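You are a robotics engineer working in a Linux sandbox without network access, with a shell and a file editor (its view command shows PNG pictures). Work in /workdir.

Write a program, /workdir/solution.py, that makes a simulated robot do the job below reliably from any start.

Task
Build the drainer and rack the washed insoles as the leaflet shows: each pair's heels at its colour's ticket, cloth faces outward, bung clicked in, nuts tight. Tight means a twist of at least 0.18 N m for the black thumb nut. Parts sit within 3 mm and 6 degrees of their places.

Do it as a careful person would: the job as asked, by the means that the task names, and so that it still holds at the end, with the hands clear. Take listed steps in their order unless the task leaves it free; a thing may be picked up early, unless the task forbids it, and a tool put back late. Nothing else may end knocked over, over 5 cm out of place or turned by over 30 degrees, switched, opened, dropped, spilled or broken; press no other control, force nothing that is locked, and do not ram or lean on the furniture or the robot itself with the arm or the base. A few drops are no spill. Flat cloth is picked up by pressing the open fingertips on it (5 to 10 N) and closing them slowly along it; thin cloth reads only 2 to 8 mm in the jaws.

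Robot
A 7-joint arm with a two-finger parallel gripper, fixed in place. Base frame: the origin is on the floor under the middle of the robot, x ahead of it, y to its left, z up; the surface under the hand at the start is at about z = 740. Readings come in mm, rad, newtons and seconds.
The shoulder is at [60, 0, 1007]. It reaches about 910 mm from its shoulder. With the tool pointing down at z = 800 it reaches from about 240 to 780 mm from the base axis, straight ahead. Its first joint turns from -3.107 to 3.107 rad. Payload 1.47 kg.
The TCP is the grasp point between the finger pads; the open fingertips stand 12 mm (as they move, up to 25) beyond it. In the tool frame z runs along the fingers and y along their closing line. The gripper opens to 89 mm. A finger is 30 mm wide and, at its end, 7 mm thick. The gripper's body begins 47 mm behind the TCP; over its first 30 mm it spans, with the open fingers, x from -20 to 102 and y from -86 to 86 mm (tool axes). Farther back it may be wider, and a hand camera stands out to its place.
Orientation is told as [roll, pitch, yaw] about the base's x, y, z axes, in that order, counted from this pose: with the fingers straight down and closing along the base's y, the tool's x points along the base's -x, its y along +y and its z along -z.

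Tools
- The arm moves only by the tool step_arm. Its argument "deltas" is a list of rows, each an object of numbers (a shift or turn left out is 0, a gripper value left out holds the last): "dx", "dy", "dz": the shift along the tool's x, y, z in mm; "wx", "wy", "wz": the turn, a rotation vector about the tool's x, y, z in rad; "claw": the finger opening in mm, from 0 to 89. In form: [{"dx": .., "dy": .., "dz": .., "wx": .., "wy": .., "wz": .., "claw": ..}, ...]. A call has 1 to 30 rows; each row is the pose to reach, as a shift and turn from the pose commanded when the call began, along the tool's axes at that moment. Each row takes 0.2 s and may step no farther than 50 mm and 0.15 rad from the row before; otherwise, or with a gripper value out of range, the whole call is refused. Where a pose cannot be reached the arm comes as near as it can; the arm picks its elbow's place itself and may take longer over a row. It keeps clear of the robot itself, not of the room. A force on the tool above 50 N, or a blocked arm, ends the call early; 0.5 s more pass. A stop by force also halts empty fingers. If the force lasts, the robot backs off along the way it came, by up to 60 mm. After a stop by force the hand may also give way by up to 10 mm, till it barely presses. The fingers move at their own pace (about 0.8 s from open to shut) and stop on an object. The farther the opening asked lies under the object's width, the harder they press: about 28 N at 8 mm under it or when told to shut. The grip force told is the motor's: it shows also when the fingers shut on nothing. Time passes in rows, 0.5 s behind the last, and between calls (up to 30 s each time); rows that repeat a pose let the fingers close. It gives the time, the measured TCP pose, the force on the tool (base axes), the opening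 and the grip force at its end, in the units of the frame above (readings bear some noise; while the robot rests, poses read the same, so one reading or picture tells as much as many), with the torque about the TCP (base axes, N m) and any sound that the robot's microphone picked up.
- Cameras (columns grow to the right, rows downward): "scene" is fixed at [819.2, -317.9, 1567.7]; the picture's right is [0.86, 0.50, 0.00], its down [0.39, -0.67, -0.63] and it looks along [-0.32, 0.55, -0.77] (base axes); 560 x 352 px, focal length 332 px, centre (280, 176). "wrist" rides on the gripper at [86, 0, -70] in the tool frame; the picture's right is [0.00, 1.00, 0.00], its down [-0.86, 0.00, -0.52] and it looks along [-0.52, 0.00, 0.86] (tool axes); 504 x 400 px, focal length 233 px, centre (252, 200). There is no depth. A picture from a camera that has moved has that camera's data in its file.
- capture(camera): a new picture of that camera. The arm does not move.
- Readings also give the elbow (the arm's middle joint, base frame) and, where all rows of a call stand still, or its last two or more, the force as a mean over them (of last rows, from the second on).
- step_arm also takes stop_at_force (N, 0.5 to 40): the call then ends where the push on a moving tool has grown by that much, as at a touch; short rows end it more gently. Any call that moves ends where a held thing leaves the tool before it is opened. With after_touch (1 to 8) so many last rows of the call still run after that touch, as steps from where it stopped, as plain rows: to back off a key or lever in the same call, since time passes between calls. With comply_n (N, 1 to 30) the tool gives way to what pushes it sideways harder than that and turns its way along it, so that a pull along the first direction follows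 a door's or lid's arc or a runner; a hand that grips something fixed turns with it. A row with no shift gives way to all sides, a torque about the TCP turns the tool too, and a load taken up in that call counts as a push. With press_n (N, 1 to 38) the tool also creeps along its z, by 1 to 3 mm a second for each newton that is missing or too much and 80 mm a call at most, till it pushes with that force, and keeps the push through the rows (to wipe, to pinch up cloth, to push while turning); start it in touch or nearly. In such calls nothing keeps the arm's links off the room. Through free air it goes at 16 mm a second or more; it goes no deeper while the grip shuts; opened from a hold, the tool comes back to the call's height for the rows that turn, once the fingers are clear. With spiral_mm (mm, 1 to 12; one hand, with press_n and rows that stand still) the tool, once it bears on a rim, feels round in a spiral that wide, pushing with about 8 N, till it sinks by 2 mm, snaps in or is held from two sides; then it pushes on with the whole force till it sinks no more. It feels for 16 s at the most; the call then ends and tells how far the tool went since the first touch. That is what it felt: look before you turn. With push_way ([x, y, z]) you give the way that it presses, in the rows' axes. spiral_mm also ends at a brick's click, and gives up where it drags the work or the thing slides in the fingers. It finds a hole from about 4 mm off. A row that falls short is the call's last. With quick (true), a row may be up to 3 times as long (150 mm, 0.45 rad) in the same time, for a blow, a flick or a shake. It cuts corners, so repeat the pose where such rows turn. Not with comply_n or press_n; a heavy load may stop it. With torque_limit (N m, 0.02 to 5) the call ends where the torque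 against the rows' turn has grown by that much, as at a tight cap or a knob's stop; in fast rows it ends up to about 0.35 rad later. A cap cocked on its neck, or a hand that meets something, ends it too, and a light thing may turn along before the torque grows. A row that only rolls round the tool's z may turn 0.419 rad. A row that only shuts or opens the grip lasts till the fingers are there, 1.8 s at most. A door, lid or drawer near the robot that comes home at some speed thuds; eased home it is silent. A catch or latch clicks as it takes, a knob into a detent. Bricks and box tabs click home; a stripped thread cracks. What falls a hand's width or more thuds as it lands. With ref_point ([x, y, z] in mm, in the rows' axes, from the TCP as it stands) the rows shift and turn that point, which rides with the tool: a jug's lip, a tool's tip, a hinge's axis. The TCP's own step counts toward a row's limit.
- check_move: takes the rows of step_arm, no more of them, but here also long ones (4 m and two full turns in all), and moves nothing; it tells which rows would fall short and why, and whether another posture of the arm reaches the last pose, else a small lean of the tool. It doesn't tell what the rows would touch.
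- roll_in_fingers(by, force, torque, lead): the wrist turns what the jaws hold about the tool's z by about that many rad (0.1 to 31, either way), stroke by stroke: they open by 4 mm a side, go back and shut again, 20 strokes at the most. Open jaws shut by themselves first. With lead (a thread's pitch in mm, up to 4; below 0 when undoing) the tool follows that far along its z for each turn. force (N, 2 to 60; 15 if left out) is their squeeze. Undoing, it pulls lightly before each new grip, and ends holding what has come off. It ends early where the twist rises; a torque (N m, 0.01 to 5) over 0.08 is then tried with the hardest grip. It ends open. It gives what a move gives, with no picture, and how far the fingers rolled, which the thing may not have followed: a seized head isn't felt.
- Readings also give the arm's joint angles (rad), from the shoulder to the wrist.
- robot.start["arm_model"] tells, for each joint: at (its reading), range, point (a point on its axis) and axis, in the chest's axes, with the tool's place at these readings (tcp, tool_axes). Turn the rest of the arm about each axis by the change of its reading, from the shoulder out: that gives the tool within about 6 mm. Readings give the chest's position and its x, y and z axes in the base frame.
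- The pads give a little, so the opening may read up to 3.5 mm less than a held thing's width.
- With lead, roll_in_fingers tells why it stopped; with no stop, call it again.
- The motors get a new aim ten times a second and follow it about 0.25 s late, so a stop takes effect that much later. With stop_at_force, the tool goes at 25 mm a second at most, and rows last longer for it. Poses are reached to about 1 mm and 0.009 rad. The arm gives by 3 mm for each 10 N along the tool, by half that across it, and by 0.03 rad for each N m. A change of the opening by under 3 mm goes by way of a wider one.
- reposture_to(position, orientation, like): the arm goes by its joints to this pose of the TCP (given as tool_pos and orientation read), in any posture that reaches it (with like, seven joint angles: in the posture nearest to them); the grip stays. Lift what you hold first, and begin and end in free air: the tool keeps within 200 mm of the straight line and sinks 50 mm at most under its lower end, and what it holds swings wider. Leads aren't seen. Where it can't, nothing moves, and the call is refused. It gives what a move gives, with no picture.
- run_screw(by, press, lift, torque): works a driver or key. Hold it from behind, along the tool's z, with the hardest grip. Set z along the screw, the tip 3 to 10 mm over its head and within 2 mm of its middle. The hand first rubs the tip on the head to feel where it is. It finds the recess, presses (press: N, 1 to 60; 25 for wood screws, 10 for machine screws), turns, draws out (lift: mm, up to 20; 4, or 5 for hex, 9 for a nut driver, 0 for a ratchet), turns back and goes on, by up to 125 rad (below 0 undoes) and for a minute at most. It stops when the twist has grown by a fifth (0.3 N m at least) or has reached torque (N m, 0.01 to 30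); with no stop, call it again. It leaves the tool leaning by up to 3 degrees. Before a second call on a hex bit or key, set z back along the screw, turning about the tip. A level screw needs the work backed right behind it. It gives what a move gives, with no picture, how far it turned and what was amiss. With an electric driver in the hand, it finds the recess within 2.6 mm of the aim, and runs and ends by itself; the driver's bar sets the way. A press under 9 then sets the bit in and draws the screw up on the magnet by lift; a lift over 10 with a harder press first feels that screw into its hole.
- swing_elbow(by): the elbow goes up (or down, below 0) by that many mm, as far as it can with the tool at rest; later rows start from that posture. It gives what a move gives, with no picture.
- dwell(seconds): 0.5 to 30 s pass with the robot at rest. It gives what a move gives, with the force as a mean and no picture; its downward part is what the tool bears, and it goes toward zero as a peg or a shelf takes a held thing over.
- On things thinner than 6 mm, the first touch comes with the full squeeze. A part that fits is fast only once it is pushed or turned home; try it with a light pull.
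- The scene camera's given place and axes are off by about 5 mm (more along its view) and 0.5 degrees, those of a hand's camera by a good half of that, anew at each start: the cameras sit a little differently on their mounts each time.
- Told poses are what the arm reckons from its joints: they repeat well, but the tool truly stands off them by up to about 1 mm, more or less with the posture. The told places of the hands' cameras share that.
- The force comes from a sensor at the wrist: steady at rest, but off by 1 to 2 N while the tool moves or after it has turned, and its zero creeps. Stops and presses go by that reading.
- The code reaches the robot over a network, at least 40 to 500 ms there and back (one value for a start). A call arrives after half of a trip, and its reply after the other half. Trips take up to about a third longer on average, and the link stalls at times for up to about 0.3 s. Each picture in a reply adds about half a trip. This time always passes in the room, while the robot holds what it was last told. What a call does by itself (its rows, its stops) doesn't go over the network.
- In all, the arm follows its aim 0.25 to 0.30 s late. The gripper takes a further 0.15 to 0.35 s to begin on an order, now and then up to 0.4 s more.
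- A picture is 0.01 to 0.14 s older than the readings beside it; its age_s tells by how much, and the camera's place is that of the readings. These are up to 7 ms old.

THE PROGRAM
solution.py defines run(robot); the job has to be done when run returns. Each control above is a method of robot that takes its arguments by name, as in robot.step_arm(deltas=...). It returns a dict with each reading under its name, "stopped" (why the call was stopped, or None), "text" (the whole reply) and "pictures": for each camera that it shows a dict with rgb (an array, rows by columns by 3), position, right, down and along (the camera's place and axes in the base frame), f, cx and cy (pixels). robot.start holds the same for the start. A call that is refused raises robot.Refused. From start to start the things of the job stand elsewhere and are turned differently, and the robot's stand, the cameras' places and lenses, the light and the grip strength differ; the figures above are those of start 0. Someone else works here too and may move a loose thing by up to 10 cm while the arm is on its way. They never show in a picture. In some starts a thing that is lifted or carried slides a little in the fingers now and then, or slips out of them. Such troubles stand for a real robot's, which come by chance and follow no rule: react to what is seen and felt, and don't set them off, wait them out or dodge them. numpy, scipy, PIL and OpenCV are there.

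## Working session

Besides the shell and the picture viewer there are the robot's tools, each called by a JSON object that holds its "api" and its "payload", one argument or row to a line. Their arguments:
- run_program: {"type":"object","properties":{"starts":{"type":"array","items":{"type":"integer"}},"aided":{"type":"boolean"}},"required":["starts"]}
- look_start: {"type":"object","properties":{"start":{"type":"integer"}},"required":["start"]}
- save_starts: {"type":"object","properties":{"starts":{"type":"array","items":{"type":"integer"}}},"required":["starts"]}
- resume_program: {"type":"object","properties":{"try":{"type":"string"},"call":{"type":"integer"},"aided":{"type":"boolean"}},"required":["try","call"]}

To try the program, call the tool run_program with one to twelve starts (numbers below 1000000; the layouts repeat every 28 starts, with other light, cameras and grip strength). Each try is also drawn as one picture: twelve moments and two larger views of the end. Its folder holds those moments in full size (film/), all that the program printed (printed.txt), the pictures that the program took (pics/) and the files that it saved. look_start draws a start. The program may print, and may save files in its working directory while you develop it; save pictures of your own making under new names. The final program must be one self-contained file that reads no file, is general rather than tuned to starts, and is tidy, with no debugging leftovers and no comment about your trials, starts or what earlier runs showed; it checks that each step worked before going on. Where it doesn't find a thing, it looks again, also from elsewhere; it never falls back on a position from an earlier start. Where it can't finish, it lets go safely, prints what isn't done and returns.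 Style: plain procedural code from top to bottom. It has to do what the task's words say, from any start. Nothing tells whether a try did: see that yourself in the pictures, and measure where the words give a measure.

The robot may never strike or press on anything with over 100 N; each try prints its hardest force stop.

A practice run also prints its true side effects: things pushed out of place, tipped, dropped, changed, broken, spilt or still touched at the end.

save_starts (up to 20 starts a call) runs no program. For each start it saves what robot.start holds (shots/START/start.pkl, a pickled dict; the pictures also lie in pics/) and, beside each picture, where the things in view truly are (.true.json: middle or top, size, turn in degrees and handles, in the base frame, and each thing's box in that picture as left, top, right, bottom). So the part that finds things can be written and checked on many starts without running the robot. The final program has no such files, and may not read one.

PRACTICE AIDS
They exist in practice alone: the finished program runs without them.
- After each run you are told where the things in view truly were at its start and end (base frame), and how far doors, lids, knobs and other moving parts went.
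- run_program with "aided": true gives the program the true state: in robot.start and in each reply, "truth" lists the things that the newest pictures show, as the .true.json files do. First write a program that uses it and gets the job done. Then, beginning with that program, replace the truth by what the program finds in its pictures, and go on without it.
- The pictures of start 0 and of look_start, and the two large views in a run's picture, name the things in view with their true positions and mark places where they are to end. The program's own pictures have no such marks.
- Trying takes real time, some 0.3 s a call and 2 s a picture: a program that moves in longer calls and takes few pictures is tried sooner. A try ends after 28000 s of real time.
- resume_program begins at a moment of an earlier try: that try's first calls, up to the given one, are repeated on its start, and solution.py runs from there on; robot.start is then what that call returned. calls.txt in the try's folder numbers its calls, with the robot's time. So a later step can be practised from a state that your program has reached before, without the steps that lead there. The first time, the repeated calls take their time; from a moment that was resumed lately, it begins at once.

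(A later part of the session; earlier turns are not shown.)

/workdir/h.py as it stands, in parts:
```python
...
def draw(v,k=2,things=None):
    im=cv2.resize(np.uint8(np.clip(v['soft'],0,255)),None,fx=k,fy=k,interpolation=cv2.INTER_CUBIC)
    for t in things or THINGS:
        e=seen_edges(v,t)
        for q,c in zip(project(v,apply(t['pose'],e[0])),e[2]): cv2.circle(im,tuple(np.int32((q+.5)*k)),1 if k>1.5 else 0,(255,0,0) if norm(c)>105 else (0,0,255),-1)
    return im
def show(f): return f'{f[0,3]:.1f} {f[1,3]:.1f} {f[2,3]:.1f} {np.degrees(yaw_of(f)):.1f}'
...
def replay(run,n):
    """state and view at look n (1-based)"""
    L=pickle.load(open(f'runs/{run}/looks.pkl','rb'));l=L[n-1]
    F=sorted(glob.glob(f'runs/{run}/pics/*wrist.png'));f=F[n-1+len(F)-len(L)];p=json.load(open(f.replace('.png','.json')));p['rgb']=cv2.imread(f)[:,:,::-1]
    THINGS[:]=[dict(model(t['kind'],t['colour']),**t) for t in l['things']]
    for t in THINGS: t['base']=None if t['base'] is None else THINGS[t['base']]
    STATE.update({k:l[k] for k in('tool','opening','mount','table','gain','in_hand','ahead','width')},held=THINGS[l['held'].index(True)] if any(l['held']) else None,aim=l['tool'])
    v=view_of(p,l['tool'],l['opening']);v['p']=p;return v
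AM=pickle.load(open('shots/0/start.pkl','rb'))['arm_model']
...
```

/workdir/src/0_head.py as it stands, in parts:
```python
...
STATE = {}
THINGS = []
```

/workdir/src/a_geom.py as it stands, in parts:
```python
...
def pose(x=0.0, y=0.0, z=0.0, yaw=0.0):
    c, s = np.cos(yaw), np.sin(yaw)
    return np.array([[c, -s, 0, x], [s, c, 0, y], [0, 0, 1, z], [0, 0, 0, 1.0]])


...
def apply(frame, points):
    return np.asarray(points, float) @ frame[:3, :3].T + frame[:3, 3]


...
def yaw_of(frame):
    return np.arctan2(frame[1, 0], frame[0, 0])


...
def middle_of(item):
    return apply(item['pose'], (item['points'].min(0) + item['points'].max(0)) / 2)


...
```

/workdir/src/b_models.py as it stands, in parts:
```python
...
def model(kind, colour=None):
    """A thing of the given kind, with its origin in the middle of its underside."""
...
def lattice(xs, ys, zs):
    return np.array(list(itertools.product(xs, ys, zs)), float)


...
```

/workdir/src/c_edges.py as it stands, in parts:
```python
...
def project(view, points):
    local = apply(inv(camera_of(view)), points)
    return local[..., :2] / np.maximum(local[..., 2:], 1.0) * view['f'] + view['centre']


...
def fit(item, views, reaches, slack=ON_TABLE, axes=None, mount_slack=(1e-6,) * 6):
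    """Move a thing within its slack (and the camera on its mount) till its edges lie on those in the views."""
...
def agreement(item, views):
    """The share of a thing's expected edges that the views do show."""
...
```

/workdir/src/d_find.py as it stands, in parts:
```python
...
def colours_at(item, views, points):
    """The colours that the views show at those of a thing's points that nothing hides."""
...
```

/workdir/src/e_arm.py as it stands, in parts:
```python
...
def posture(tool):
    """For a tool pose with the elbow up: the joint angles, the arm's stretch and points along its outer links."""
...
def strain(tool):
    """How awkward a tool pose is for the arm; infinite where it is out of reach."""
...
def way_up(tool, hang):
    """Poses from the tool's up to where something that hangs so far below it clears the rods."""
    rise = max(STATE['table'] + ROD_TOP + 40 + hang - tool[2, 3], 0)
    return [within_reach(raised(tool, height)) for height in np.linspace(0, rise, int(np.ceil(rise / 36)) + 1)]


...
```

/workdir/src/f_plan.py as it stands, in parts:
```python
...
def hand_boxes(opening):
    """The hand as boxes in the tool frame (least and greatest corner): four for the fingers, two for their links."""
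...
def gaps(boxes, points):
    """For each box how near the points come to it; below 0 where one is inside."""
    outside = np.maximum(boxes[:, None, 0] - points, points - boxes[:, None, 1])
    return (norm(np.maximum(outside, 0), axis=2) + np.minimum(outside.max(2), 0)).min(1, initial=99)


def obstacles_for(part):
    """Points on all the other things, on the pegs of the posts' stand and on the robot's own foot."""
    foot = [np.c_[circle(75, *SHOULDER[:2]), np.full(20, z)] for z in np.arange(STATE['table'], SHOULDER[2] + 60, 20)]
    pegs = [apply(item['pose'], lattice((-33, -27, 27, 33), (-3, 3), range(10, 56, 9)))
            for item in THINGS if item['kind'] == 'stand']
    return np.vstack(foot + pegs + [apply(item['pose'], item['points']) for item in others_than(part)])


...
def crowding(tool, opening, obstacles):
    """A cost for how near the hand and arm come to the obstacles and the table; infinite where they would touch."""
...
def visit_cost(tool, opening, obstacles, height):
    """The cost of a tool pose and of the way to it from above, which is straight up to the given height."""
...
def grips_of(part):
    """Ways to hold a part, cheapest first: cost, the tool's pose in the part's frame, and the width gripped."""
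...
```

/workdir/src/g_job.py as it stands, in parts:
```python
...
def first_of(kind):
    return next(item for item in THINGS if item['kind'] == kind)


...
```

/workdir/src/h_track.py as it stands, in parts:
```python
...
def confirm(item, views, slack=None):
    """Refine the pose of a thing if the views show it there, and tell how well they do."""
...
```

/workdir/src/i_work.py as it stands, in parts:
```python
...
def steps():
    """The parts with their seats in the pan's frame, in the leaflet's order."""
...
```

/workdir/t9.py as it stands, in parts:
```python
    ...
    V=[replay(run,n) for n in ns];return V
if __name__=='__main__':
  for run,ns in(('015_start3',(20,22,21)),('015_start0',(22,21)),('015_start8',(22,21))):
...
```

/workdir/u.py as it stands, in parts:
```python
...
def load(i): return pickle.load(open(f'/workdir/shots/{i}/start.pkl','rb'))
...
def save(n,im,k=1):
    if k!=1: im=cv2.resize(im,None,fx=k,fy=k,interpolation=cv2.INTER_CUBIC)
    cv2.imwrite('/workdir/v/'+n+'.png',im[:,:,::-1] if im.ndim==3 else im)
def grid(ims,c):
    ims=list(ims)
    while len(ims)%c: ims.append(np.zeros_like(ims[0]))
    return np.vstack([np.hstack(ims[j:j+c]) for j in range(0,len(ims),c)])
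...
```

```bash
cd /workdir && cat u.py; cat > t11.py <<'E'
from h import *
ims=[]
for n in (28,29,30,31):
    v=replay('016_start0',n); b=first_of('bung')
    replay('016_start0',31); b=first_of('bung')
    q=project(v,middle_of(b)).astype(int)
    im=v['p']['rgb'][max(q[1]-50,0):q[1]+50,max(q[0]-50,0):q[0]+50]
    ims.append(cv2.resize(im,(400,400),interpolation=cv2.INTER_CUBIC))
cv2.imwrite('v/a.png',np.hstack(ims)[:,:,::-1])
E
python t11.py
```

```text
import pickle,cv2,numpy as np,json
def load(i): return pickle.load(open(f'/workdir/shots/{i}/start.pkl','rb'))
def ray(p,u,v): return np.array(p['along'])+np.array(p['right'])*(u-p['cx'])/p['f']+np.array(p['down'])*(v-p['cy'])/p['f']
def onz(p,u,v,z):
    r=ray(p,u,v); return np.array(p['position'])+r*(z-p['position'][2])/r[2]
def proj(p,P):
    d=np.asarray(P,float)-p['position']; z=d@p['along']
    return np.stack([p['cx']+p['f']*(d@p['right'])/z,p['cy']+p['f']*(d@p['down'])/z],-1)
def pic(path):
    p=json.load(open(path.replace('.png','.json')))
    for k in('position','right','down','along'): p[k]=np.array(p[k])
    p['rgb']=cv2.imread(path)[:,:,::-1].copy(); return p
def tri(obs):
    A=np.zeros((3,3));b=np.zeros(3)
    for p,u,v in obs:
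        r=ray(p,u,v);r/=np.linalg.norm(r);M=np.eye(3)-np.outer(r,r);A+=M;b+=M@p['position']
    return np.linalg.solve(A,b)
def ortho(p,c,yaw,z,w,h,res=0.5):
    a=np.radians(yaw);ex=np.array([np.cos(a),np.sin(a),0]);ey=np.array([-np.sin(a),np.cos(a),0])
    X,Y=np.meshgrid(np.arange(-w/2,w/2,res)+res/2,-(np.arange(-h/2,h/2,res)+res/2))
    P=np.array([c[0],c[1],z])+X[...,None]*ex+Y[...,None]*ey
    uv=proj(p,P).astype(np.float32)-0.5
    return cv2.remap(p['rgb'],uv[...,0],uv[...,1],cv2.INTER_CUBIC)
def save(n,im,k=1):
    if k!=1: im=cv2.resize(im,None,fx=k,fy=k,interpolation=cv2.INTER_CUBIC)
    cv2.imwrite('/workdir/v/'+n+'.png',im[:,:,::-1] if im.ndim==3 else im)
def grid(ims,c):
    ims=list(ims)
    while len(ims)%c: ims.append(np.zeros_like(ims[0]))
    return np.vstack([np.hstack(ims[j:j+c]) for j in range(0,len(ims),c)])
def drawbox(im,p,t,k,col=(255,0,255)):
    a=np.radians(t['yaw']);R=np.array([[np.cos(a),-np.sin(a),0],[np.sin(a),np.cos(a),0],[0,0,1]])
    C=np.array([[x,y,z] for x in(-.5,.5) for y in(-.5,.5) for z in(-.5,.5)])
    uv=proj(p,(C*t['size'])@R.T+t['centre'])*k
    for i in range(8):
        for j in range(i):
            if abs(C[i]-C[j]).sum()==1: cv2.line(im,tuple(uv[i].astype(int)),tuple(uv[j].astype(int)),col,1)
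def plane(p,o,ex,ey,w,h,res=0.2,g=10):
    X,Y=np.meshgrid(np.arange(-w/2,w/2,res)+res/2,-(np.arange(-h/2,h/2,res)+res/2))
    P=np.array(o,float)+X[...,None]*np.array(ex)+Y[...,None]*np.array(ey)
    uv=proj(p,P).astype(np.float32)-0.5
    im=cv2.remap(p['rgb'],uv[...,0],uv[...,1],cv2.INTER_CUBIC)
    im=(255*(im/255.)**.75).astype(np.uint8)
    if g:
      for x in np.arange(-(w//2//g)*g,w/2,g):
        for y in np.arange(-(h//2//g)*g,h/2,g):
            cv2.circle(im,(int((x+w/2)/res),int((h/2-y)/res)),3 if x==0 and y==0 else 1,(255,0,0) if x%(5*g) or y%(5*g) else (0,0,255),-1)
    return im
```

View /workdir/v/a.png

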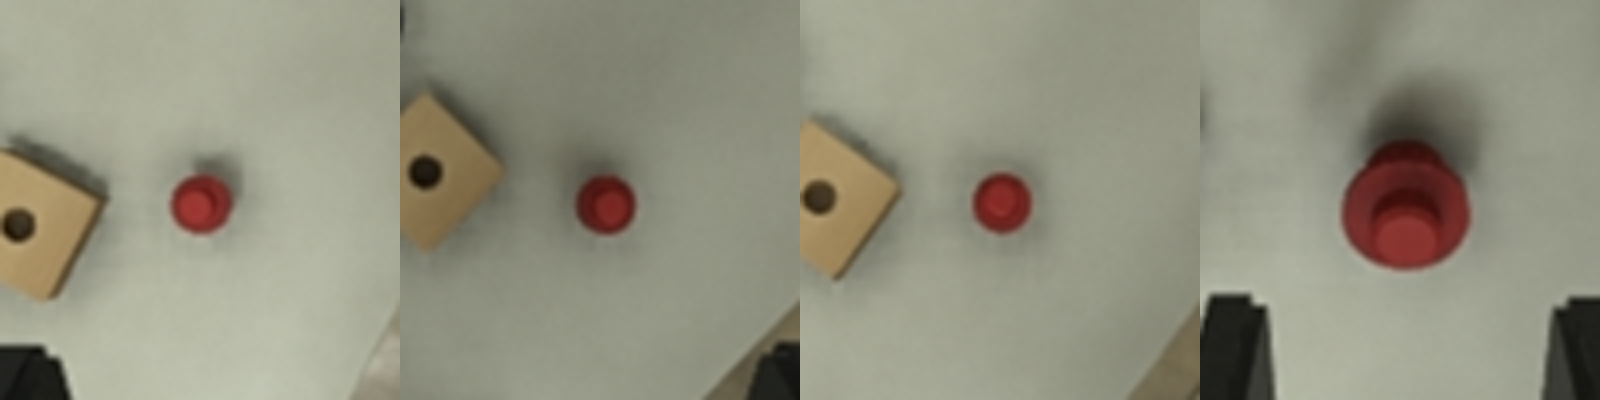

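```bash
cd /workdir && ./L 016_start3 'STEP teal' 1800 1; echo; ./L 016_start7 'STEP teal' 900 1; echo; ./L 016_start6 'STEP black post' 1800 1; echo; ./L 016_start11 'STEP white' 2500 1; echo; ./L 016_start24 'STEP purple insole' 1200 1
```

```text
 609 108  895 STEP teal handle 769.4 275.3 740.1 136.78; weak leaflet 0.41; plan 2.03 ([10.84 0 30.89] 0.70 0); seen 0.66 [-0.25 -0.85 0.09] 1; gripped 0.00; TROUBLE the fingers did not get hold of it; MOVED handle 0.01 (0.47 0.74) 770.1 275.8 740.1 136.83 844.3 262.3 740.1 131.25; weak leaflet 0.38; plan inf None; plan 6.51 ([127.42 0 31.27] 0.56 0.21); FETCH 672.6 185.3 740.1 -133.17 1.00; seen 0.77 [-1.03 0.14 -0.71] 1; gripped 26.30; > stopped in row 6: the held thing left the tool; the commanded pose is now the measured one |; TROUBLE it slipped out of the fingers; MOVED handle 0.01 (0.45 0.74) 844.9 261.4 740.1 131.27 853.1 325.7 740.1 137.19; weak leaflet 0.29; plan inf None; plan inf None; TROUBLE there is no way to grip it; MOVED leaflet 0.21 (0.52 0.67) 649.8 516.9 740.1 57.84 633.8 525.2 740.1 57.85; plan inf None; plan inf None; TROUBLE there is no way to grip it; plan inf None; plan inf None; TROUBLE there is no way to grip it; plan inf None; plan inf None; TROUBLE there is no way to grip it; plan inf None; plan inf None; TROUBLE there is no way to grip it; plan inf None; plan inf None; TROUBLE there is no way to grip it

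 584 104  867 STEP teal handle 490.4 -266.9 740.2 1.60; weak stand 0.44; plan -0.02 ([0. 0. 27.14] 0.00 0); seen 0.62 [0.3 0.23 -0.76] 4; gripped 0.00; TROUBLE the fingers did not get hold of it; MOVED handle 0.01 (0.41 0.59) 490.7 -266.7 740.2 1.59 516.5 -192.5 740.2 10.87; weak stand 0.40; plan -0.02 ([0. 0. 27.14] 0.00 0); seen 0.64 [0.37 0.41 -0.74] 4; gripped 26.10; pan 0.76; felt -0.08; placed 0.35 [1.88 -1.18]

 596 103  845 STEP black post 665.2 -385.0 750.1 167.43; weak pan 0.43; weak leaflet 0.36; plan 0.67 ([2.26 -0.61 132.65] 0.28 0); seen 0.71 [-2.54 0.68 -0.] 1; gripped 17.20; slide 10.02; SLID; pan 0.66; felt 161.18; > None | went: [1.1, -1.9, -80.0]; spiral -0.02; placed 0.80 [-0.1 -0.2]
 627 108  901 STEP black post 606.7 -371.9 750.1 167.43; plan 0.24 ([0. 0. 129.5] 0.00 0); seen 0.76 [-2.61 0.28 -0.] 1; gripped 17.20; slide 0.04; pan 0.80; felt 161.31; > None | went: [2.3, -0.7, -76.3]; spiral 57.71; TROUBLE it did not go home; slide 0.19; pan 0.77; felt 161.31; > None | went: [2.4, -0.2, -66.6]; spiral 79.73; TROUBLE it did not go home; close 1.00 ((1.00 0.55 0.64) (0.00 0.29 0.07) (-0.00 0.24 0.07)); plan 0.24 ([0. 0. 129.5] 0.00 0); seen 0.63 [-0.48 -0.53 -0.] 1; gripped 17.90; slide -0.02; pan 0.77; felt 161.11; > None | went: [-2.9, -0.2, -1.2]; spiral 159.81; TROUBLE it did not go home; slide -1.28; pan 0.78; felt -1.09; placed 0.69 [0.11 0.84]

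 114  28  162 STEP white comb 584.2 -292.7 740.2 167.90; plan -0.08 ([0. 0. 47.5] 0.00 0); seen 0.74 [-0.29 0.15 -0.] 7; gripped 14.00; slide 0.02; pan 0.82; felt -0.20; placed 0.69 [0.64 0.24]
 147  33  203 STEP white comb 300.9 -484.7 740.2 92.73; MOVED comb 0.58 (0.99 0.59) 300.9 -484.7 740.2 92.73 297.9 -429.8 740.2 92.63; plan -0.08 ([0. 0. 47.5] 0.00 0); seen 0.62 [0.35 0.05 -0.] 7; gripped 14.00; slide 0.06; pan 0.74; felt 19.60; > stopped in row 5: SANK | went: [-1.4, 0.1, -8.3]; spiral 9.28; TROUBLE it did not go home; slide -3.65; SLID; pan 0.73; felt 17.85; > None | went: [3.4, 4.0, -3.0]; spiral 12.99; TROUBLE it did not go home; weak comb 0.33; plan 0.22 ([0. 0. 47.5] 0.00 0); seen 0.29 [0 0 0.] 7; TROUBLE it is not where it was; weak comb 0.32; plan 0.22 ([0. 0. 47.5] 0.00 0); seen 0.29 [0 0 0.] 7; TROUBLE it is not where it was; weak comb 0.32; plan 0.22 ([0. 0. 47.5] 0.00 0); seen 0.29 [0 0 0.] 7; TROUBLE it is not where it was; weak comb 0.32; plan 0.22 ([0. 0. 47.5] 0.00 0); seen 0.29 [0 0 0.] 7; TROUBLE it is not where it was; weak comb 0.33; plan 0.22 ([0. 0. 47.5] 0.00 0); seen 0.29 [0 0 0.] 7; TROUBLE it is not where it was; weak comb 0.32; plan 0.22 ([0. 0. 47.5] 0.00 0); seen 0.28 [0 0 0.] 7; TROUBLE it is not where it was

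 470  84  704 STEP purple insole 181.7 629.0 747.8 32.66; plan 0.31 ([45. 0. 78.46] 0.00 0); seen 0.77 [0. -0.6 0.] 1; gripped 5.60; pan 0.51; felt 0.00; placed 0.81 [-0.3 -0.41]
 501  89  757 STEP purple insole 227.1 558.3 747.8 32.75; plan inf None; plan -0.07 ([30. 0. 74.37] 0.00 0.00); FETCH 290.9 465.9 739.8 63.64 1.00; seen 0.69 [0 -0.93 0.] 1; gripped 5.60; weak insole 0.14; weak insole 0.11; found insole 0.02 423.8 390.1 747.8 177.99 1.00; found insole 0.02 423.8 392.6 747.8 -179.96 1.00; found insole 0.02 421.7 371.0 747.8 169.80 1.00; TROUBLE no insole was found; weak insole 0.13; weak insole 0.16; found insole 0.02 401.9 327.1 747.8 143.38 1.00; found insole 0.02 421.8 368.4 747.8 167.92 1.00; found insole 0.02 424.8 374.4 747.8 167.75 1.00; TROUBLE no insole was found; weak insole 0.15; weak insole 0.16; found insole 0.02 411.3 342.5 747.8 -26.33 1.00; found insole 0.02 424.2 390.0 747.8 178.49 1.00; found insole 0.02 420.6 368.6 747.8 167.97 1.00; TROUBLE no insole was found; weak insole 0.16; weak insole 0.16; found insole 0.02 411.5 342.3 747.8 -26.38 1.00; found insole 0.02 426.6 390.0 747.8 176.28 1.00; found insole 0.02 427.0 392.8 747.8 176.06 1.00; TROUBLE no insole was found; weak insole 0.18; weak insole 0.17; found insole 0.02 411.5 342.3 747.8 -26.44 1.00; found insole 0.02 423.2 386.4 747.8 178.02 1.00; found insole 0.02 422.0 371.0
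```

```bash
cd /workdir && cat > t11.py <<'E'
from h import *
ims=[]
for n in (34,35,41,42):
    v=replay('016_start11',n)
    replay('016_start11',n+1)
    c=[t for t in THINGS if t['kind']=='comb']
    ims.append(draw(v,1.6,c))
save('a',grid(ims,2))
E
python t11.py; grep -n "comb" shots/11/pics/*scene*.true.json | head -3; python - <<'E'
import json,glob
for f in glob.glob('/workdir/shots/11/pics/*scene*.true.json'):
    d=json.load(open(f))
    for t in (d if isinstance(d,list) else d['things']):
        if 'comb' in str(t): print(t)
E
```

```text
1:{"time_s": 0.0, "things": [{"name": "drainer pan", "centre": [536.0, -81.0, 824.0], "size": [304.0, 288.0, 169.0], "yaw": 176.0, "tilt": 0, "foot_top_z": [740.0, 909.0], "box": [198, 80, 354, 226]}, {"name": "slotted comb", "centre": [299.0, -457.0, 764.0], "size": [238.0, 14.0, 48.0], "yaw": -87.0, "tilt": 0, "foot_top_z": [740.0, 788.0], "box": [408, 111, 471, 169]}, {"name": "slotted comb", "centre": [584.0, -292.0, 764.0], "size": [238.0, 14.0, 48.0], "yaw": -12.0, "tilt": 0, "foot_top_z": [740.0, 788.0], "box": [314, 101, 348, 142]}, {"name": "washed grey insole", "centre": [495.0, 215.0, 792.0], "size": [6.0, 268.0, 88.0], "yaw": -75.0, "tilt": 0, "foot_top_z": [748.0, 836.0], "box": [139, 184, 229, 257]}, {"name": "washed grey insole", "centre": [473.0, 296.0, 792.0], "size": [6.0, 268.0, 88.0], "yaw": -75.0, "tilt": 0, "foot_top_z": [748.0, 836.0], "box": [111, 209, 203, 286]}, {"name": "grey ticket", "centre": [343.0, -347.0, 764.0], "size": [24.0, 6.0, 40.0], "yaw": -90.0, "tilt": 0, "foot_top_z": [744.0, 784.0], "box": [395, 141, 405, 154]}, {"name": "washed blue insole", "centre": [509.0, 161.0, 791.0], "size": [6.0, 258.0, 85.0], "yaw": -75.0, "tilt": 0, "foot_top_z": [748.0, 833.0], "box": [159, 170, 244, 238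]}, {"name": "washed blue insole", "centre": [459.0, 350.0, 791.0], "size": [6.0, 258.0, 85.0], "yaw": -75.0, "tilt": 0, "foot_top_z": [748.0, 833.0], "box": [92, 229, 182, 306]}, {"name": "blue ticket", "centre": [343.0, -259.0, 764.0], "size": [24.0, 6.0, 40.0], "yaw": -90.0, "tilt": 0, "foot_top_z": [744.0, 784.0], "box": [371, 158, 381, 171]}, {"name": "washed orange insole", "centre": [481.0, 269.0, 789.0], "size": [6.0, 250.0, 82.0], "yaw": -75.0, "tilt": 0, "foot_top_z": [748.0, 830.0], "box": [124, 204, 209, 274]}, {"name": "washed orange insole", "centre": [502.0, 188.0, 789.0], "size": [6.0, 250.0, 82.0], "yaw": -75.0, "tilt": 0, "foot_top_z": [748.0, 830.0], "box": [151, 179, 234, 246]}, {"name": "orange ticket", "centre": [343.0, -391.0, 764.0], "size": [24.0, 6.0, 40.0], "yaw": -90.0, "tilt": 0, "foot_top_z": [744.0, 784.0], "box": [406, 134, 416, 146]}, {"name": "washed purple insole", "centre": [466.0, 323.0, 788.0], "size": [6.0, 240.0, 79.0], "yaw": -75.0, "tilt": 0, "foot_top_z": [748.0, 827.0], "box": [106, 223, 189, 293]}, {"name": "washed purple insole", "centre": [488.0, 242.0, 788.0], "size": [6.0, 240.0, 79.0], "yaw": -75.0, "tilt": 0, "foot_top_z": [748.0, 827.0], "box": [135, 197, 216, 264]}, {"name": "purple ticket", "centre": [343.0, -303.0, 764.0], "size": [24.0, 6.0, 40.0], "yaw": -90.0, "tilt": 0, "foot_top_z": [744.0, 784.0], "box": [383, 150, 393, 162]}, {"name": "carrying handle", "centre": [532.0, -363.0, 746.0], "size": [304.0, 26.0, 12.0], "yaw": 0.0, "tilt": 0, "foot_top_z": [740.0, 752.0], "box": [335, 95, 395, 145]}]}
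{'name': 'slotted comb', 'centre': [299.0, -457.0, 764.0], 'size': [238.0, 14.0, 48.0], 'yaw': -87.0, 'tilt': 0, 'foot_top_z': [740.0, 788.0], 'box': [408, 111, 471, 169]}
{'name': 'slotted comb', 'centre': [584.0, -292.0, 764.0], 'size': [238.0, 14.0, 48.0], 'yaw': -12.0, 'tilt': 0, 'foot_top_z': [740.0, 788.0], 'box': [314, 101, 348, 142]}
```

View /workdir/v/a.png

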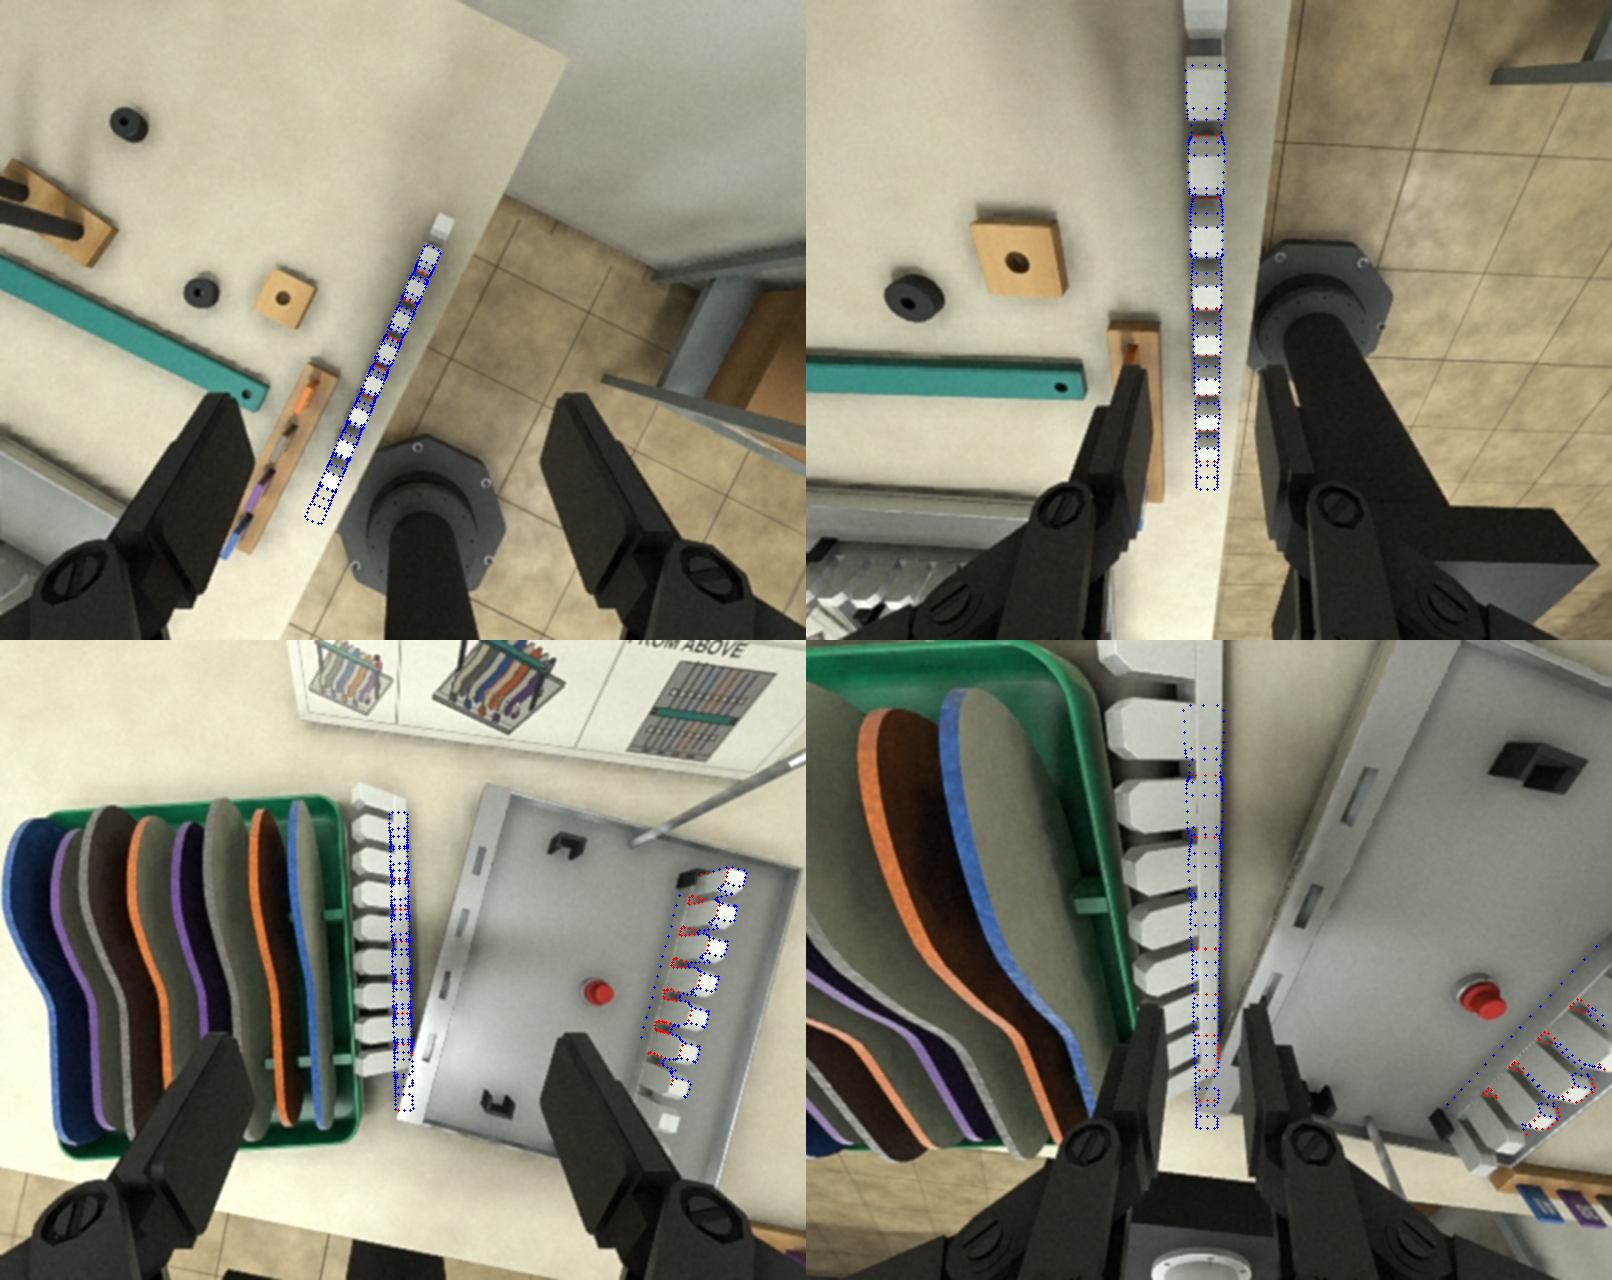

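```bash
cd /workdir && cat > t12.py <<'E'
from h import *
def truth(s,name):
    f=glob.glob(f'/workdir/shots/{s}/pics/*.true.json');o={}
    for g in f:
        for t in json.load(open(g))['things']:
            if name in t['name']: o[tuple(t['centre'])]=t
    return list(o.values())
def tint(comb,views):
    out=[]
    for k in range(-5,6):
        c=colours_at(comb,views,lattice(28*k+np.array([-3,0,3]),(-4,0,4),[48.5]))
        l=np.log(c+12); out.append(((l[:,2]-l[:,0]).mean(),l[:,2].mean()) if len(c) else (np.nan,np.nan))
    return np.array(out)
if __name__=='__main__':
  for run in sorted(glob.glob('runs/01[56]_start*')):
    run=run[5:];s=int(run.split('start')[1])
    log=open(f'runs/{run}/log.txt').read()
    for m in re.finditer(r'^ *\d+ +(\d+) +\d+ STEP white comb (\S+) (\S+)',log,re.M):
        n=int(m[1])+1
        try: v=replay(run,n)
        except Exception as e: continue
        c=min([t for t in THINGS if t['kind']=='comb'],key=lambda t:norm(t['pose'][:2,3]-[float(m[2]),float(m[3])]))
        T=truth(s,'comb')
        if not T: continue
        t=min(T,key=lambda t:norm(c['pose'][:2,3]-t['centre'][:2]))
        if norm(c['pose'][:2,3]-t['centre'][:2])<40: c['pose']=pose(*t['centre'][:2],STATE['table'],np.radians(t['yaw']))
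        fit(c,[v],(4,3,2));P=c['pose'];a=[]
        for sh in (0,-28,28): c['pose']=P@pose(sh);a.append(agreement(c,[v]))
        c['pose']=P;ti=tint(c,[v])
        print(run,n,'agree %.2f'%a[0],a[0]-np.array(a[1:]),'tint',np.array([ti[9,0]-ti[0,0],ti[1,0]-ti[10,0]]),'step',np.array([ti[1,1]-ti[0,1],ti[9,1]-ti[10,1],ti[2,1]-ti[1,1],ti[8,1]-ti[9,1]]))
E
export OMP_NUM_THREADS=1; timeout 500 python t12.py
```

```text
015_start0 26 agree 0.60 [0.   0.05] tint [nan nan] step [  nan  0.28   nan -0.  ]
015_start0 31 agree 0.61 [0.04 0.01] tint [nan nan] step [ 0.4    nan -0.01   nan]
015_start1 26 agree 0.56 [0.03 0.05] tint [0.15  nan] step [ nan 0.29  nan 0.01]
015_start1 31 agree 0.70 [0.01 0.07] tint [nan nan] step [  nan  0.26   nan -0.01]
015_start10 27 agree 0.70 [0.   0.06] tint [nan nan] step [ nan 0.28  nan 0.01]
015_start10 32 agree 0.63 [0.05 0.01] tint [nan nan] step [0.26  nan 0.    nan]
015_start11 26 agree 0.66 [0.01 0.04] tint [nan nan] step [  nan  0.25   nan -0.03]
015_start11 31 agree 0.61 [0.01 0.07] tint [nan nan] step [ nan 0.25  nan 0.01]
015_start13 28 agree 0.62 [0.01 0.05] tint [nan nan] step [ nan 0.22  nan 0.  ]
015_start13 33 agree 0.70 [0.02 0.07] tint [ nan 0.12] step [ nan 0.25 0.01 0.01]
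015_start4 26 agree 0.61 [0.08 0.08] tint [0.07 0.11] step [ 0.44  0.25 -0.01 -0.01]
015_start4 31 agree 0.73 [0.   0.06] tint [nan nan] step [ nan 0.24  nan 0.01]
015_start5 26 agree 0.70 [0.01 0.06] tint [nan nan] step [  nan  0.31   nan -0.  ]
015_start5 31 agree 0.65 [0.01 0.05] tint [nan nan] step [  nan  0.26   nan -0.  ]
015_start6 26 agree 0.47 [0.06 0.05] tint [0.17 0.08] step [ 0.24  0.15 -0.   -0.02]
015_start6 31 agree 0.51 [0.06 0.06] tint [0.14 0.12] step [0.31 0.27 0.01 0.03]
015_start7 26 agree 0.72 [0.   0.07] tint [nan nan] step [  nan  0.29   nan -0.  ]
015_start7 31 agree 0.67 [0.   0.06] tint [nan nan] step [  nan  0.23   nan -0.  ]
015_start8 26 agree 0.72 [0.01 0.06] tint [nan nan] step [ nan 0.37  nan 0.01]
015_start8 31 agree 0.71 [0.01 0.06] tint [nan nan] step [  nan  0.27   nan -0.  ]
015_start9 26 agree 0.74 [0.01 0.06] tint [nan nan] step [ nan 0.29  nan 0.01]
015_start9 31 agree 0.65 [0.01 0.06] tint [nan nan] step [ nan 0.25  nan 0.01]
016_start11 29 agree 0.65 [0.06 0.06] tint [0.11 0.11] step [ 0.19  0.23 -0.01  0.01]
016_start11 34 agree 0.65 [0.05 0.07] tint [0.09 0.17] step [ 0.18  0.26 -0.03 -0.02]
016_start13 29 agree 0.68 [0.07 0.06] tint [0.21 0.11] step [0.74 0.23 0.05 0.  ]
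016_start13 34 agree 0.72 [0.08 0.08] tint [0.4  0.12] step [0.91 0.24 0.01 0.02]
016_start24 29 agree 0.17 [ 0.   -0.01] tint [ 0.29 -0.08] step [ 0.47  0.2  -0.16  0.2 ]
016_start24 34 agree 0.12 [-0.    0.01] tint [-0.06  0.09] step [-0.25  0.17  0.11  0.23]
016_start3 33 agree 0.69 [0.05 0.05] tint [ 0.31 -0.04] step [ 1.04  0.71 -0.02  0.02]
016_start3 38 agree 0.65 [0.06 0.06] tint [ 0.23 -0.15] step [ 0.89  0.7  -0.    0.01]
016_start4 29 agree 0.71 [0.04 0.07] tint [0.06 0.12] step [ 0.48  0.23  0.02 -0.02]
016_start4 34 agree 0.71 [0.06 0.07] tint [0.11 0.12] step [0.21 0.24 0.04 0.01]
016_start5 29 agree 0.69 [0.06 0.05] tint [0.11 0.12] step [0.18 0.3  0.04 0.  ]
016_start5 34 agree 0.68 [0.06 0.06] tint [0.12 0.11] step [0.26 0.26 0.04 0.01]
016_start6 34 agree 0.44 [0.06 0.04] tint [0.16 0.08] step [ 0.21  0.14 -0.   -0.01]
016_start6 39 agree 0.67 [0.05 0.07] tint [0.14 0.12] step [ 0.28  0.27  0.03 -0.03]
016_start7 29 agree 0.73 [0.06 0.08] tint [0.39 0.14] step [ 0.77  0.3  -0.08 -0.06]
016_start7 34 agree 0.68 [0.06 0.06] tint [0.13 0.12] step [ 0.24  0.25 -0.   -0.03]
```

```bash
cd /workdir && cat > t11.py <<'E'
from h import *
L=pickle.load(open('runs/016_start24/looks.pkl','rb'));print(len(L),len(glob.glob('runs/016_start24/pics/*wrist.png')))
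def state(run,n):
    l=pickle.load(open(f'runs/{run}/looks.pkl','rb'))[n-1]
    THINGS[:]=[dict(model(t['kind'],t['colour']),**t) for t in l['things']]
    for t in THINGS: t['base']=None if t['base'] is None else THINGS[t['base']]
    STATE.update({k:l[k] for k in('tool','opening','mount','table','gain','in_hand','ahead','width','spread')},held=None,aim=l['tool'])
state('016_start24',90)
pan=first_of('pan');print(show(pan['pose']),show(first_of('tub')['pose']))
part=[t for t in THINGS if t['kind']=='insole' and t['base'] is not pan][0]
seat=[s for p,s in steps() if p is part][0]
ob=obstacles_for(part)
for c,g,w in grips_of(part):
    a=min(visit_cost(part['pose']@g,o,ob,90) for o in (16,26));b=visit_cost(pan['pose']@seat@g,16,ob,48)
    if b<np.inf or (a<np.inf and abs(g[2,0])<0.01): print('%.2f'%c,g[:3,3],'flip %.0f pitch %.2f'%(g[0,0],np.arcsin(g[2,0])),a,b,strain(part['pose']@g),strain(pan['pose']@seat@g),posture(part['pose']@g)[0][6],posture(pan['pose']@seat@g)[0][6])
E
export OMP_NUM_THREADS=1; timeout 500 python t11.py | cut -c1-170; ./L 016_start24 'STEP (purple|orange) insole' 150;  ./L 015_start0 'STEP (purple|orange) insole' 150
```

```text
252 253
520.5 399.3 739.8 44.6 219.3 570.0 739.8 32.3
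0.00 [30.    0.   74.37] flip 1 pitch 0.00 0.027350822456836014 inf 0.013686381060373344 0.38371153778563144 0.6774661678499887 -1.561210899413369
0.00 [30.    0.   74.37] flip -1 pitch 0.00 0.09882817273781769 inf 0.04941958741816965 0.3840949548808925 -2.464126485739804 1.5803817541764242
0.10 [45.    0.   78.46] flip 1 pitch 0.00 0.02673920289036375 inf 0.01337979361188285 0.42248275740778896 0.6622301482906375 -1.539981244610921
0.10 [45.    0.   78.46] flip -1 pitch 0.00 0.09943513629503548 inf 0.04972244075205321 0.423715360695148 -2.4793625052991555 1.6016114089788724
0.20 [60.    0.   80.37] flip 1 pitch 0.00 0.026151015052542234 inf 0.013085033494314582 0.46627148364363846 0.6475657579745141 -1.5187793340182223
0.20 [60.    0.   80.37] flip -1 pitch 0.00 0.10001986267606125 inf 0.05001425624712988 0.4683521633547054 -2.494026895615279 1.622813319571571
0.30 [-15.     0.    55.45] flip 1 pitch 0.00 0.029336067453828166 inf 0.014681990116896512 0.339609963016437 0.726874833001851 -1.6248751639958463
0.30 [-15.     0.    55.45] flip -1 pitch 0.00 0.09686203522229588 inf 0.04843884986861833 0.337446809528399 -2.414717820587942 1.516717489593947
0.30 [75.    0.   79.06] flip 1 pitch 0.00 0.02558537554270448 inf 0.012801662849261255 0.5071387632304152 0.6334474510474929 -1.497624122722155
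0.30 [75.    0.   79.06] flip -1 pitch 0.00 0.10058349813446957 inf 0.0502956178791574 0.5100656513933248 -2.5081452025423 1.6439685308676386
0.50 [-45.     0.    55.45] flip 1 pitch 0.00 0.030786172209868935 inf 0.015408402076971731 0.44805244576965975 0.7631498772420195 -1.6671072327910006
0.50 [-45.     0.    55.45] flip -1 pitch 0.00 0.09541079237599745 inf 0.047714260059086806 0.4442000095298156 -2.3784427763477733 1.4744854207987927
0.70 [-75.     0.    55.45] flip 1 pitch 0.00 0.03235283736864478 inf 0.016192989797992986 0.6485717464609295 0.802387997898017 -1.7089976575042862
0.70 [-75.     0.    55.45] flip -1 pitch 0.00 0.09383899174810217 inf 0.046929322953868174 0.643043693232554 -2.339204655691776 1.4325949960855073
 410  74  613 STEP orange insole 211.5 582.3 747.8 32.71; plan 0.31 ([60. 0. 83.85] 0.00 0); seen 0.89 [0. -0.76 -0.] 1; pan 0.64; felt -0.22; placed 
 440  79  659 STEP orange insole 257.0 511.1 747.8 32.70; plan 0.20 ([45. 0. 81.35] 0.00 0); seen 0.86 [0. -0.15 0.] 1; pan 0.69; felt -0.28; placed 0
 470  84  704 STEP purple insole 181.7 629.0 747.8 32.66; plan 0.31 ([45. 0. 78.46] 0.00 0); seen 0.77 [0. -0.6 0.] 1; pan 0.51; felt 0.00; placed 0.8
 501  89  757 STEP purple insole 227.1 558.3 747.8 32.75; plan inf None; plan -0.07 ([30. 0. 74.37] 0.00 0.00); FETCH 290.9 465.9 739.8 63.64 1.00; se
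```

```bash
cd /workdir && cat >> h.py <<'E'
def state(run,n):
    l=pickle.load(open(f'runs/{run}/looks.pkl','rb'))[n-1]
    THINGS[:]=[dict(model(t['kind'],t['colour']),**t) for t in l['things']]
    for t in THINGS: t['base']=None if t['base'] is None else THINGS[t['base']]
    STATE.update({k:l[k] for k in('tool','opening','mount','table','gain','in_hand','ahead','width','spread')},held=None,aim=l['tool'],arm=AM)
E
cat > t11.py <<'E'
from h import *
state('016_start24',90)
pan=first_of('pan')
for t in THINGS: print(t['kind'],t['colour'],show(inv(pan['pose'])@t['pose']),end=' | ')
print()
part=[t for t in THINGS if t['kind']=='insole' and t['base'] is not pan][0]
seat=[s for p,s in steps() if p is part][0]
ob=obstacles_for(part)
for c,g,w in grips_of(part)[:24]:
    tool=pan['pose']@seat@g
    if abs(g[2,0])>0.01: continue
    print(g[:3,3],g[0,0],[round(crowding(f,16,ob),2) for f in way_up(tool,100)],gaps(hand_boxes(16),apply(inv(tool),ob)).round(0),posture(tool)[1].round())
E
export OMP_NUM_THREADS=1; timeout 500 python t11.py | cut -c1-1200
```

```text
pan steel 0.0 0.0 0.0 0.0 | leaflet white 234.3 -154.0 0.0 20.2 | tub green -94.6 333.0 0.0 -12.3 | stand wood 9.7 -383.0 0.0 0.7 | post black -20.3 -383.4 10.0 0.7 | post black 39.7 -382.6 10.0 0.7 | strip wood -227.3 -276.5 0.0 88.9 | handle teal -16.8 -320.4 0.0 3.3 | bung red 0.0 0.0 9.0 165.0 | block wood -143.9 -419.0 0.0 89.7 | comb white 0.0 60.0 8.0 -0.0 | comb white 0.0 -60.0 8.0 -0.0 | nut black -214.3 -420.3 0.0 88.5 | nut black 62.7 -468.6 0.0 88.5 | insole blue -41.9 14.5 22.0 90.2 | insole orange 42.5 15.7 22.0 90.2 | insole grey -98.1 16.0 22.0 90.3 | insole purple -97.2 319.2 8.0 -11.8 | insole orange 14.2 15.9 22.0 90.1 | insole grey -70.1 15.2 22.0 90.2 | insole purple 70.4 15.4 22.0 90.1 | insole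 blue -14.3 15.0 22.0 89.9 | ticket orange 28.0 -131.1 10.0 180.0 | ticket grey -84.0 -131.1 10.0 180.0 | ticket purple 84.0 -131.1 10.0 0.0 | ticket blue -28.0 -131.1 10.0 -0.0 | 
[30.    0.   74.37] 1.0 [inf, np.float64(0.32), 0.0, 0.0, 0.0, 0.0, 0.0] [  8.  15.   3.  32.  13.  22.   4. -11.  46.] 635.0
[30.    0.   74.37] -1.0 [inf, np.float64(0.32), 0.0, 0.0, 0.0, 0.0, 0.0] [15.  8. 32.  3. 22. 13.  4. 52. 12.] 635.0
[45.    0.   78.46] 1.0 [inf, 0.0, 0.0, 0.0, 0.0, 0.0, 0.0] [ 8. 19.  3. 33. 16. 37. 19. -1. 51.] 636.0
[45.    0.   78.46] -1.0 [np.float64(0.33), 0.0, 0.0, 0.0, 0.0, 0.0, 0.0] [19.  8. 33.  3. 37. 16. 19. 58. 12.] 636.0
[60.    0.   80.37] 1.0 [np.float64(0.21), 0.0, 0.0, 0.0, 0.0, 0.0, 0.0] [ 8. 21.  3. 33. 18. 39. 34. 14. 56.] 637.0
[60.    0.   80.37] -1.0 [np.float64(0.31), 0.0, 0.0, 0.0, 0.0, 0.0, 0.0] [21.  8. 33.  3. 39. 18. 34. 61. 12.] 637.0
[-15.     0.    55.45] 1.0 [inf, inf, inf, 0.0, 0.0, 0.0, 0.0, 0.0] [  8.  19.   3.  14.  11. -14. -16.  30.  26.] 634.0
[-15.     0.    55.45] -1.0 [inf, inf, inf, 0.0, 0.0, 0.0, 0.0, 0.0] [ 19.   8.  14.   3. -14.  11. -16.  32.  34.] 634.0
[75.    0.   79.06] 1.0 [np.float64(0.1), 0.0, 0.0, 0.0, 0.0, 0.0, 0.0] [ 8. 21.  3. 33. 17. 38. 44. 29. 59.] 637.0
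[75.    0.   79.06] -1.0 [np.float64(0.32), 0.0, 0.0, 0.0, 0.0, 0.0, 0.0] [21.  8. 33.  3. 38. 17. 44. 64. 12.] 637.0
```

```bash
cd /workdir && cat > t11.py <<'E'
from t12 import *
ims=[]
for run in sorted(glob.glob('runs/01[56]_start*')):
    run=run[5:];s=int(run.split('start')[1])
    log=open(f'runs/{run}/log.txt').read()
    for m in re.finditer(r'STEP black post (\S+) (\S+).*?^ *\d+ +(\d+) +\d+  seen.*?felt (\S+)',log,re.M|re.S):
        n=int(m[3]);v=replay(run,n)
        p=min([t for t in THINGS if t['kind']=='post'],key=lambda t:norm(t['pose'][:2,3]-[float(m[1]),float(m[2])]))
        T=truth(s,'post');T=[t for t in T if t['size'][2]>100]
        P=p['pose'];R=STATE['tool'][:3,:3].copy();R=pose(yaw=yaw_of(R))[:3,:3]
        t=min(T,key=lambda t:norm(P[:2,3]-t['centre'][:2])) if T else None
        a=confirm(p,[v]);d1=(p['pose']-P)[:3,3]@R
        if s==6: ims.append(draw(v,2,[p,p['base']])[100:700,200:800])
        p['pose']=P;b=confirm(p,[v],(3,3,0.01,0.03,0.03,1e-5));d=(apply(p['pose'],[(0,0,0),(0,0,135)])-apply(P,[(0,0,0),(0,0,135)]))@R
        print(run,n,'true',t and (np.r_[t['centre'][:2]-P[:2,3],0]@R)[:2].round(1),t and t['tilt'],'%.2f'%a,d1[:2].round(1),'%.2f'%b,d[0,:2].round(1),d[1,:2].round(1),'felt',m[4])
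save('a',np.hstack(ims))
E
export OMP_NUM_THREADS=1; timeout 500 python t11.py | cut -c1-200
```

```text
015_start1 101 true None None 0.82 [-1.1 -0.4] 0.83 [-1.6 -0.4] [-0.9 -0.3] felt -0.28
015_start1 106 true None None 0.85 [0.8 1.2] 0.86 [0.3 1.2] [1.1 1.1] felt -0.38
015_start10 106 true None None 0.76 [1.9 1.1] 0.79 [1.2 1.1] [2.1 1.2] felt -0.10
015_start10 111 true None None 0.71 [ 0.1 -0.6] 0.72 [-0.3 -0.5] [ 0.2 -0.6] felt -0.20
015_start13 107 true None None 0.78 [1.3 1.1] 0.84 [0.4 1. ] [1.6 1.1] felt -0.19
015_start13 112 true None None 0.79 [0.8 0.6] 0.83 [0.  0.5] [1.2 0.6] felt 0.31
015_start4 121 true None None 0.85 [ 1.7 -0.3] 0.86 [ 1.1 -0.3] [ 1.8 -0.3] felt 0.23
015_start4 126 true None None 0.81 [ 1.6 -0.1] 0.82 [1.1 0. ] [ 1.7 -0.1] felt -0.17
015_start8 97 true None None 0.84 [2.1 0.7] 0.87 [1.6 0.5] [2.3 0.8] felt -0.19
015_start8 102 true None None 0.81 [-0.7 -0.7] 0.81 [-1.2 -0.6] [-0.7 -0.7] felt -0.01
016_start13 96 true None None 0.80 [0.7 0. ] 0.84 [-0.2  0. ] [1. 0.] felt -0.19
016_start13 101 true None None 0.81 [ 0.8 -0.2] 0.83 [ 0.2 -0.2] [ 1.1 -0.2] felt 0.01
016_start3 100 true None None 0.76 [1.4 1. ] 0.80 [0.6 0.8] [1.8 1.1] felt 0.30
016_start3 105 true None None 0.76 [2.2 0.4] 0.79 [1.4 0.5] [2.6 0.4] felt -0.10
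016_start4 96 true None None 0.85 [2.  0.2] 0.88 [1.2 0.3] [2.2 0.2] felt 0.02
016_start4 101 true None None 0.81 [ 2.  -0.2] 0.82 [ 1.3 -0.1] [ 2.1 -0.2] felt 0.02
016_start5 100 true None None 0.77 [2.  0.8] 0.80 [1.4 0.6] [2.4 0.9] felt 0.21
016_start5 105 true None None 0.75 [1.3 0.2] 0.78 [ 0.8 -0. ] [1.6 0.4] felt -0.19
016_start6 105 true None None 0.71 [ 2.6 -0. ] 0.75 [ 1.9 -0.1] [2.9 0.1] felt 161.18
016_start6 110 true None None 0.76 [2.6 0.4] 0.84 [1.6 0.2] [3.  0.5] felt 161.31
016_start7 96 true [-0.9 -1.8] 0 0.73 [-0.1 -1.1] 0.74 [-0.5 -1.4] [ 0.2 -1. ] felt 0.12
016_start7 101 true [-1.5 -1.4] 0 0.73 [-0.5 -1. ] 0.76 [-0.8 -1.1] [-0.  -0.9] felt -0.08
```

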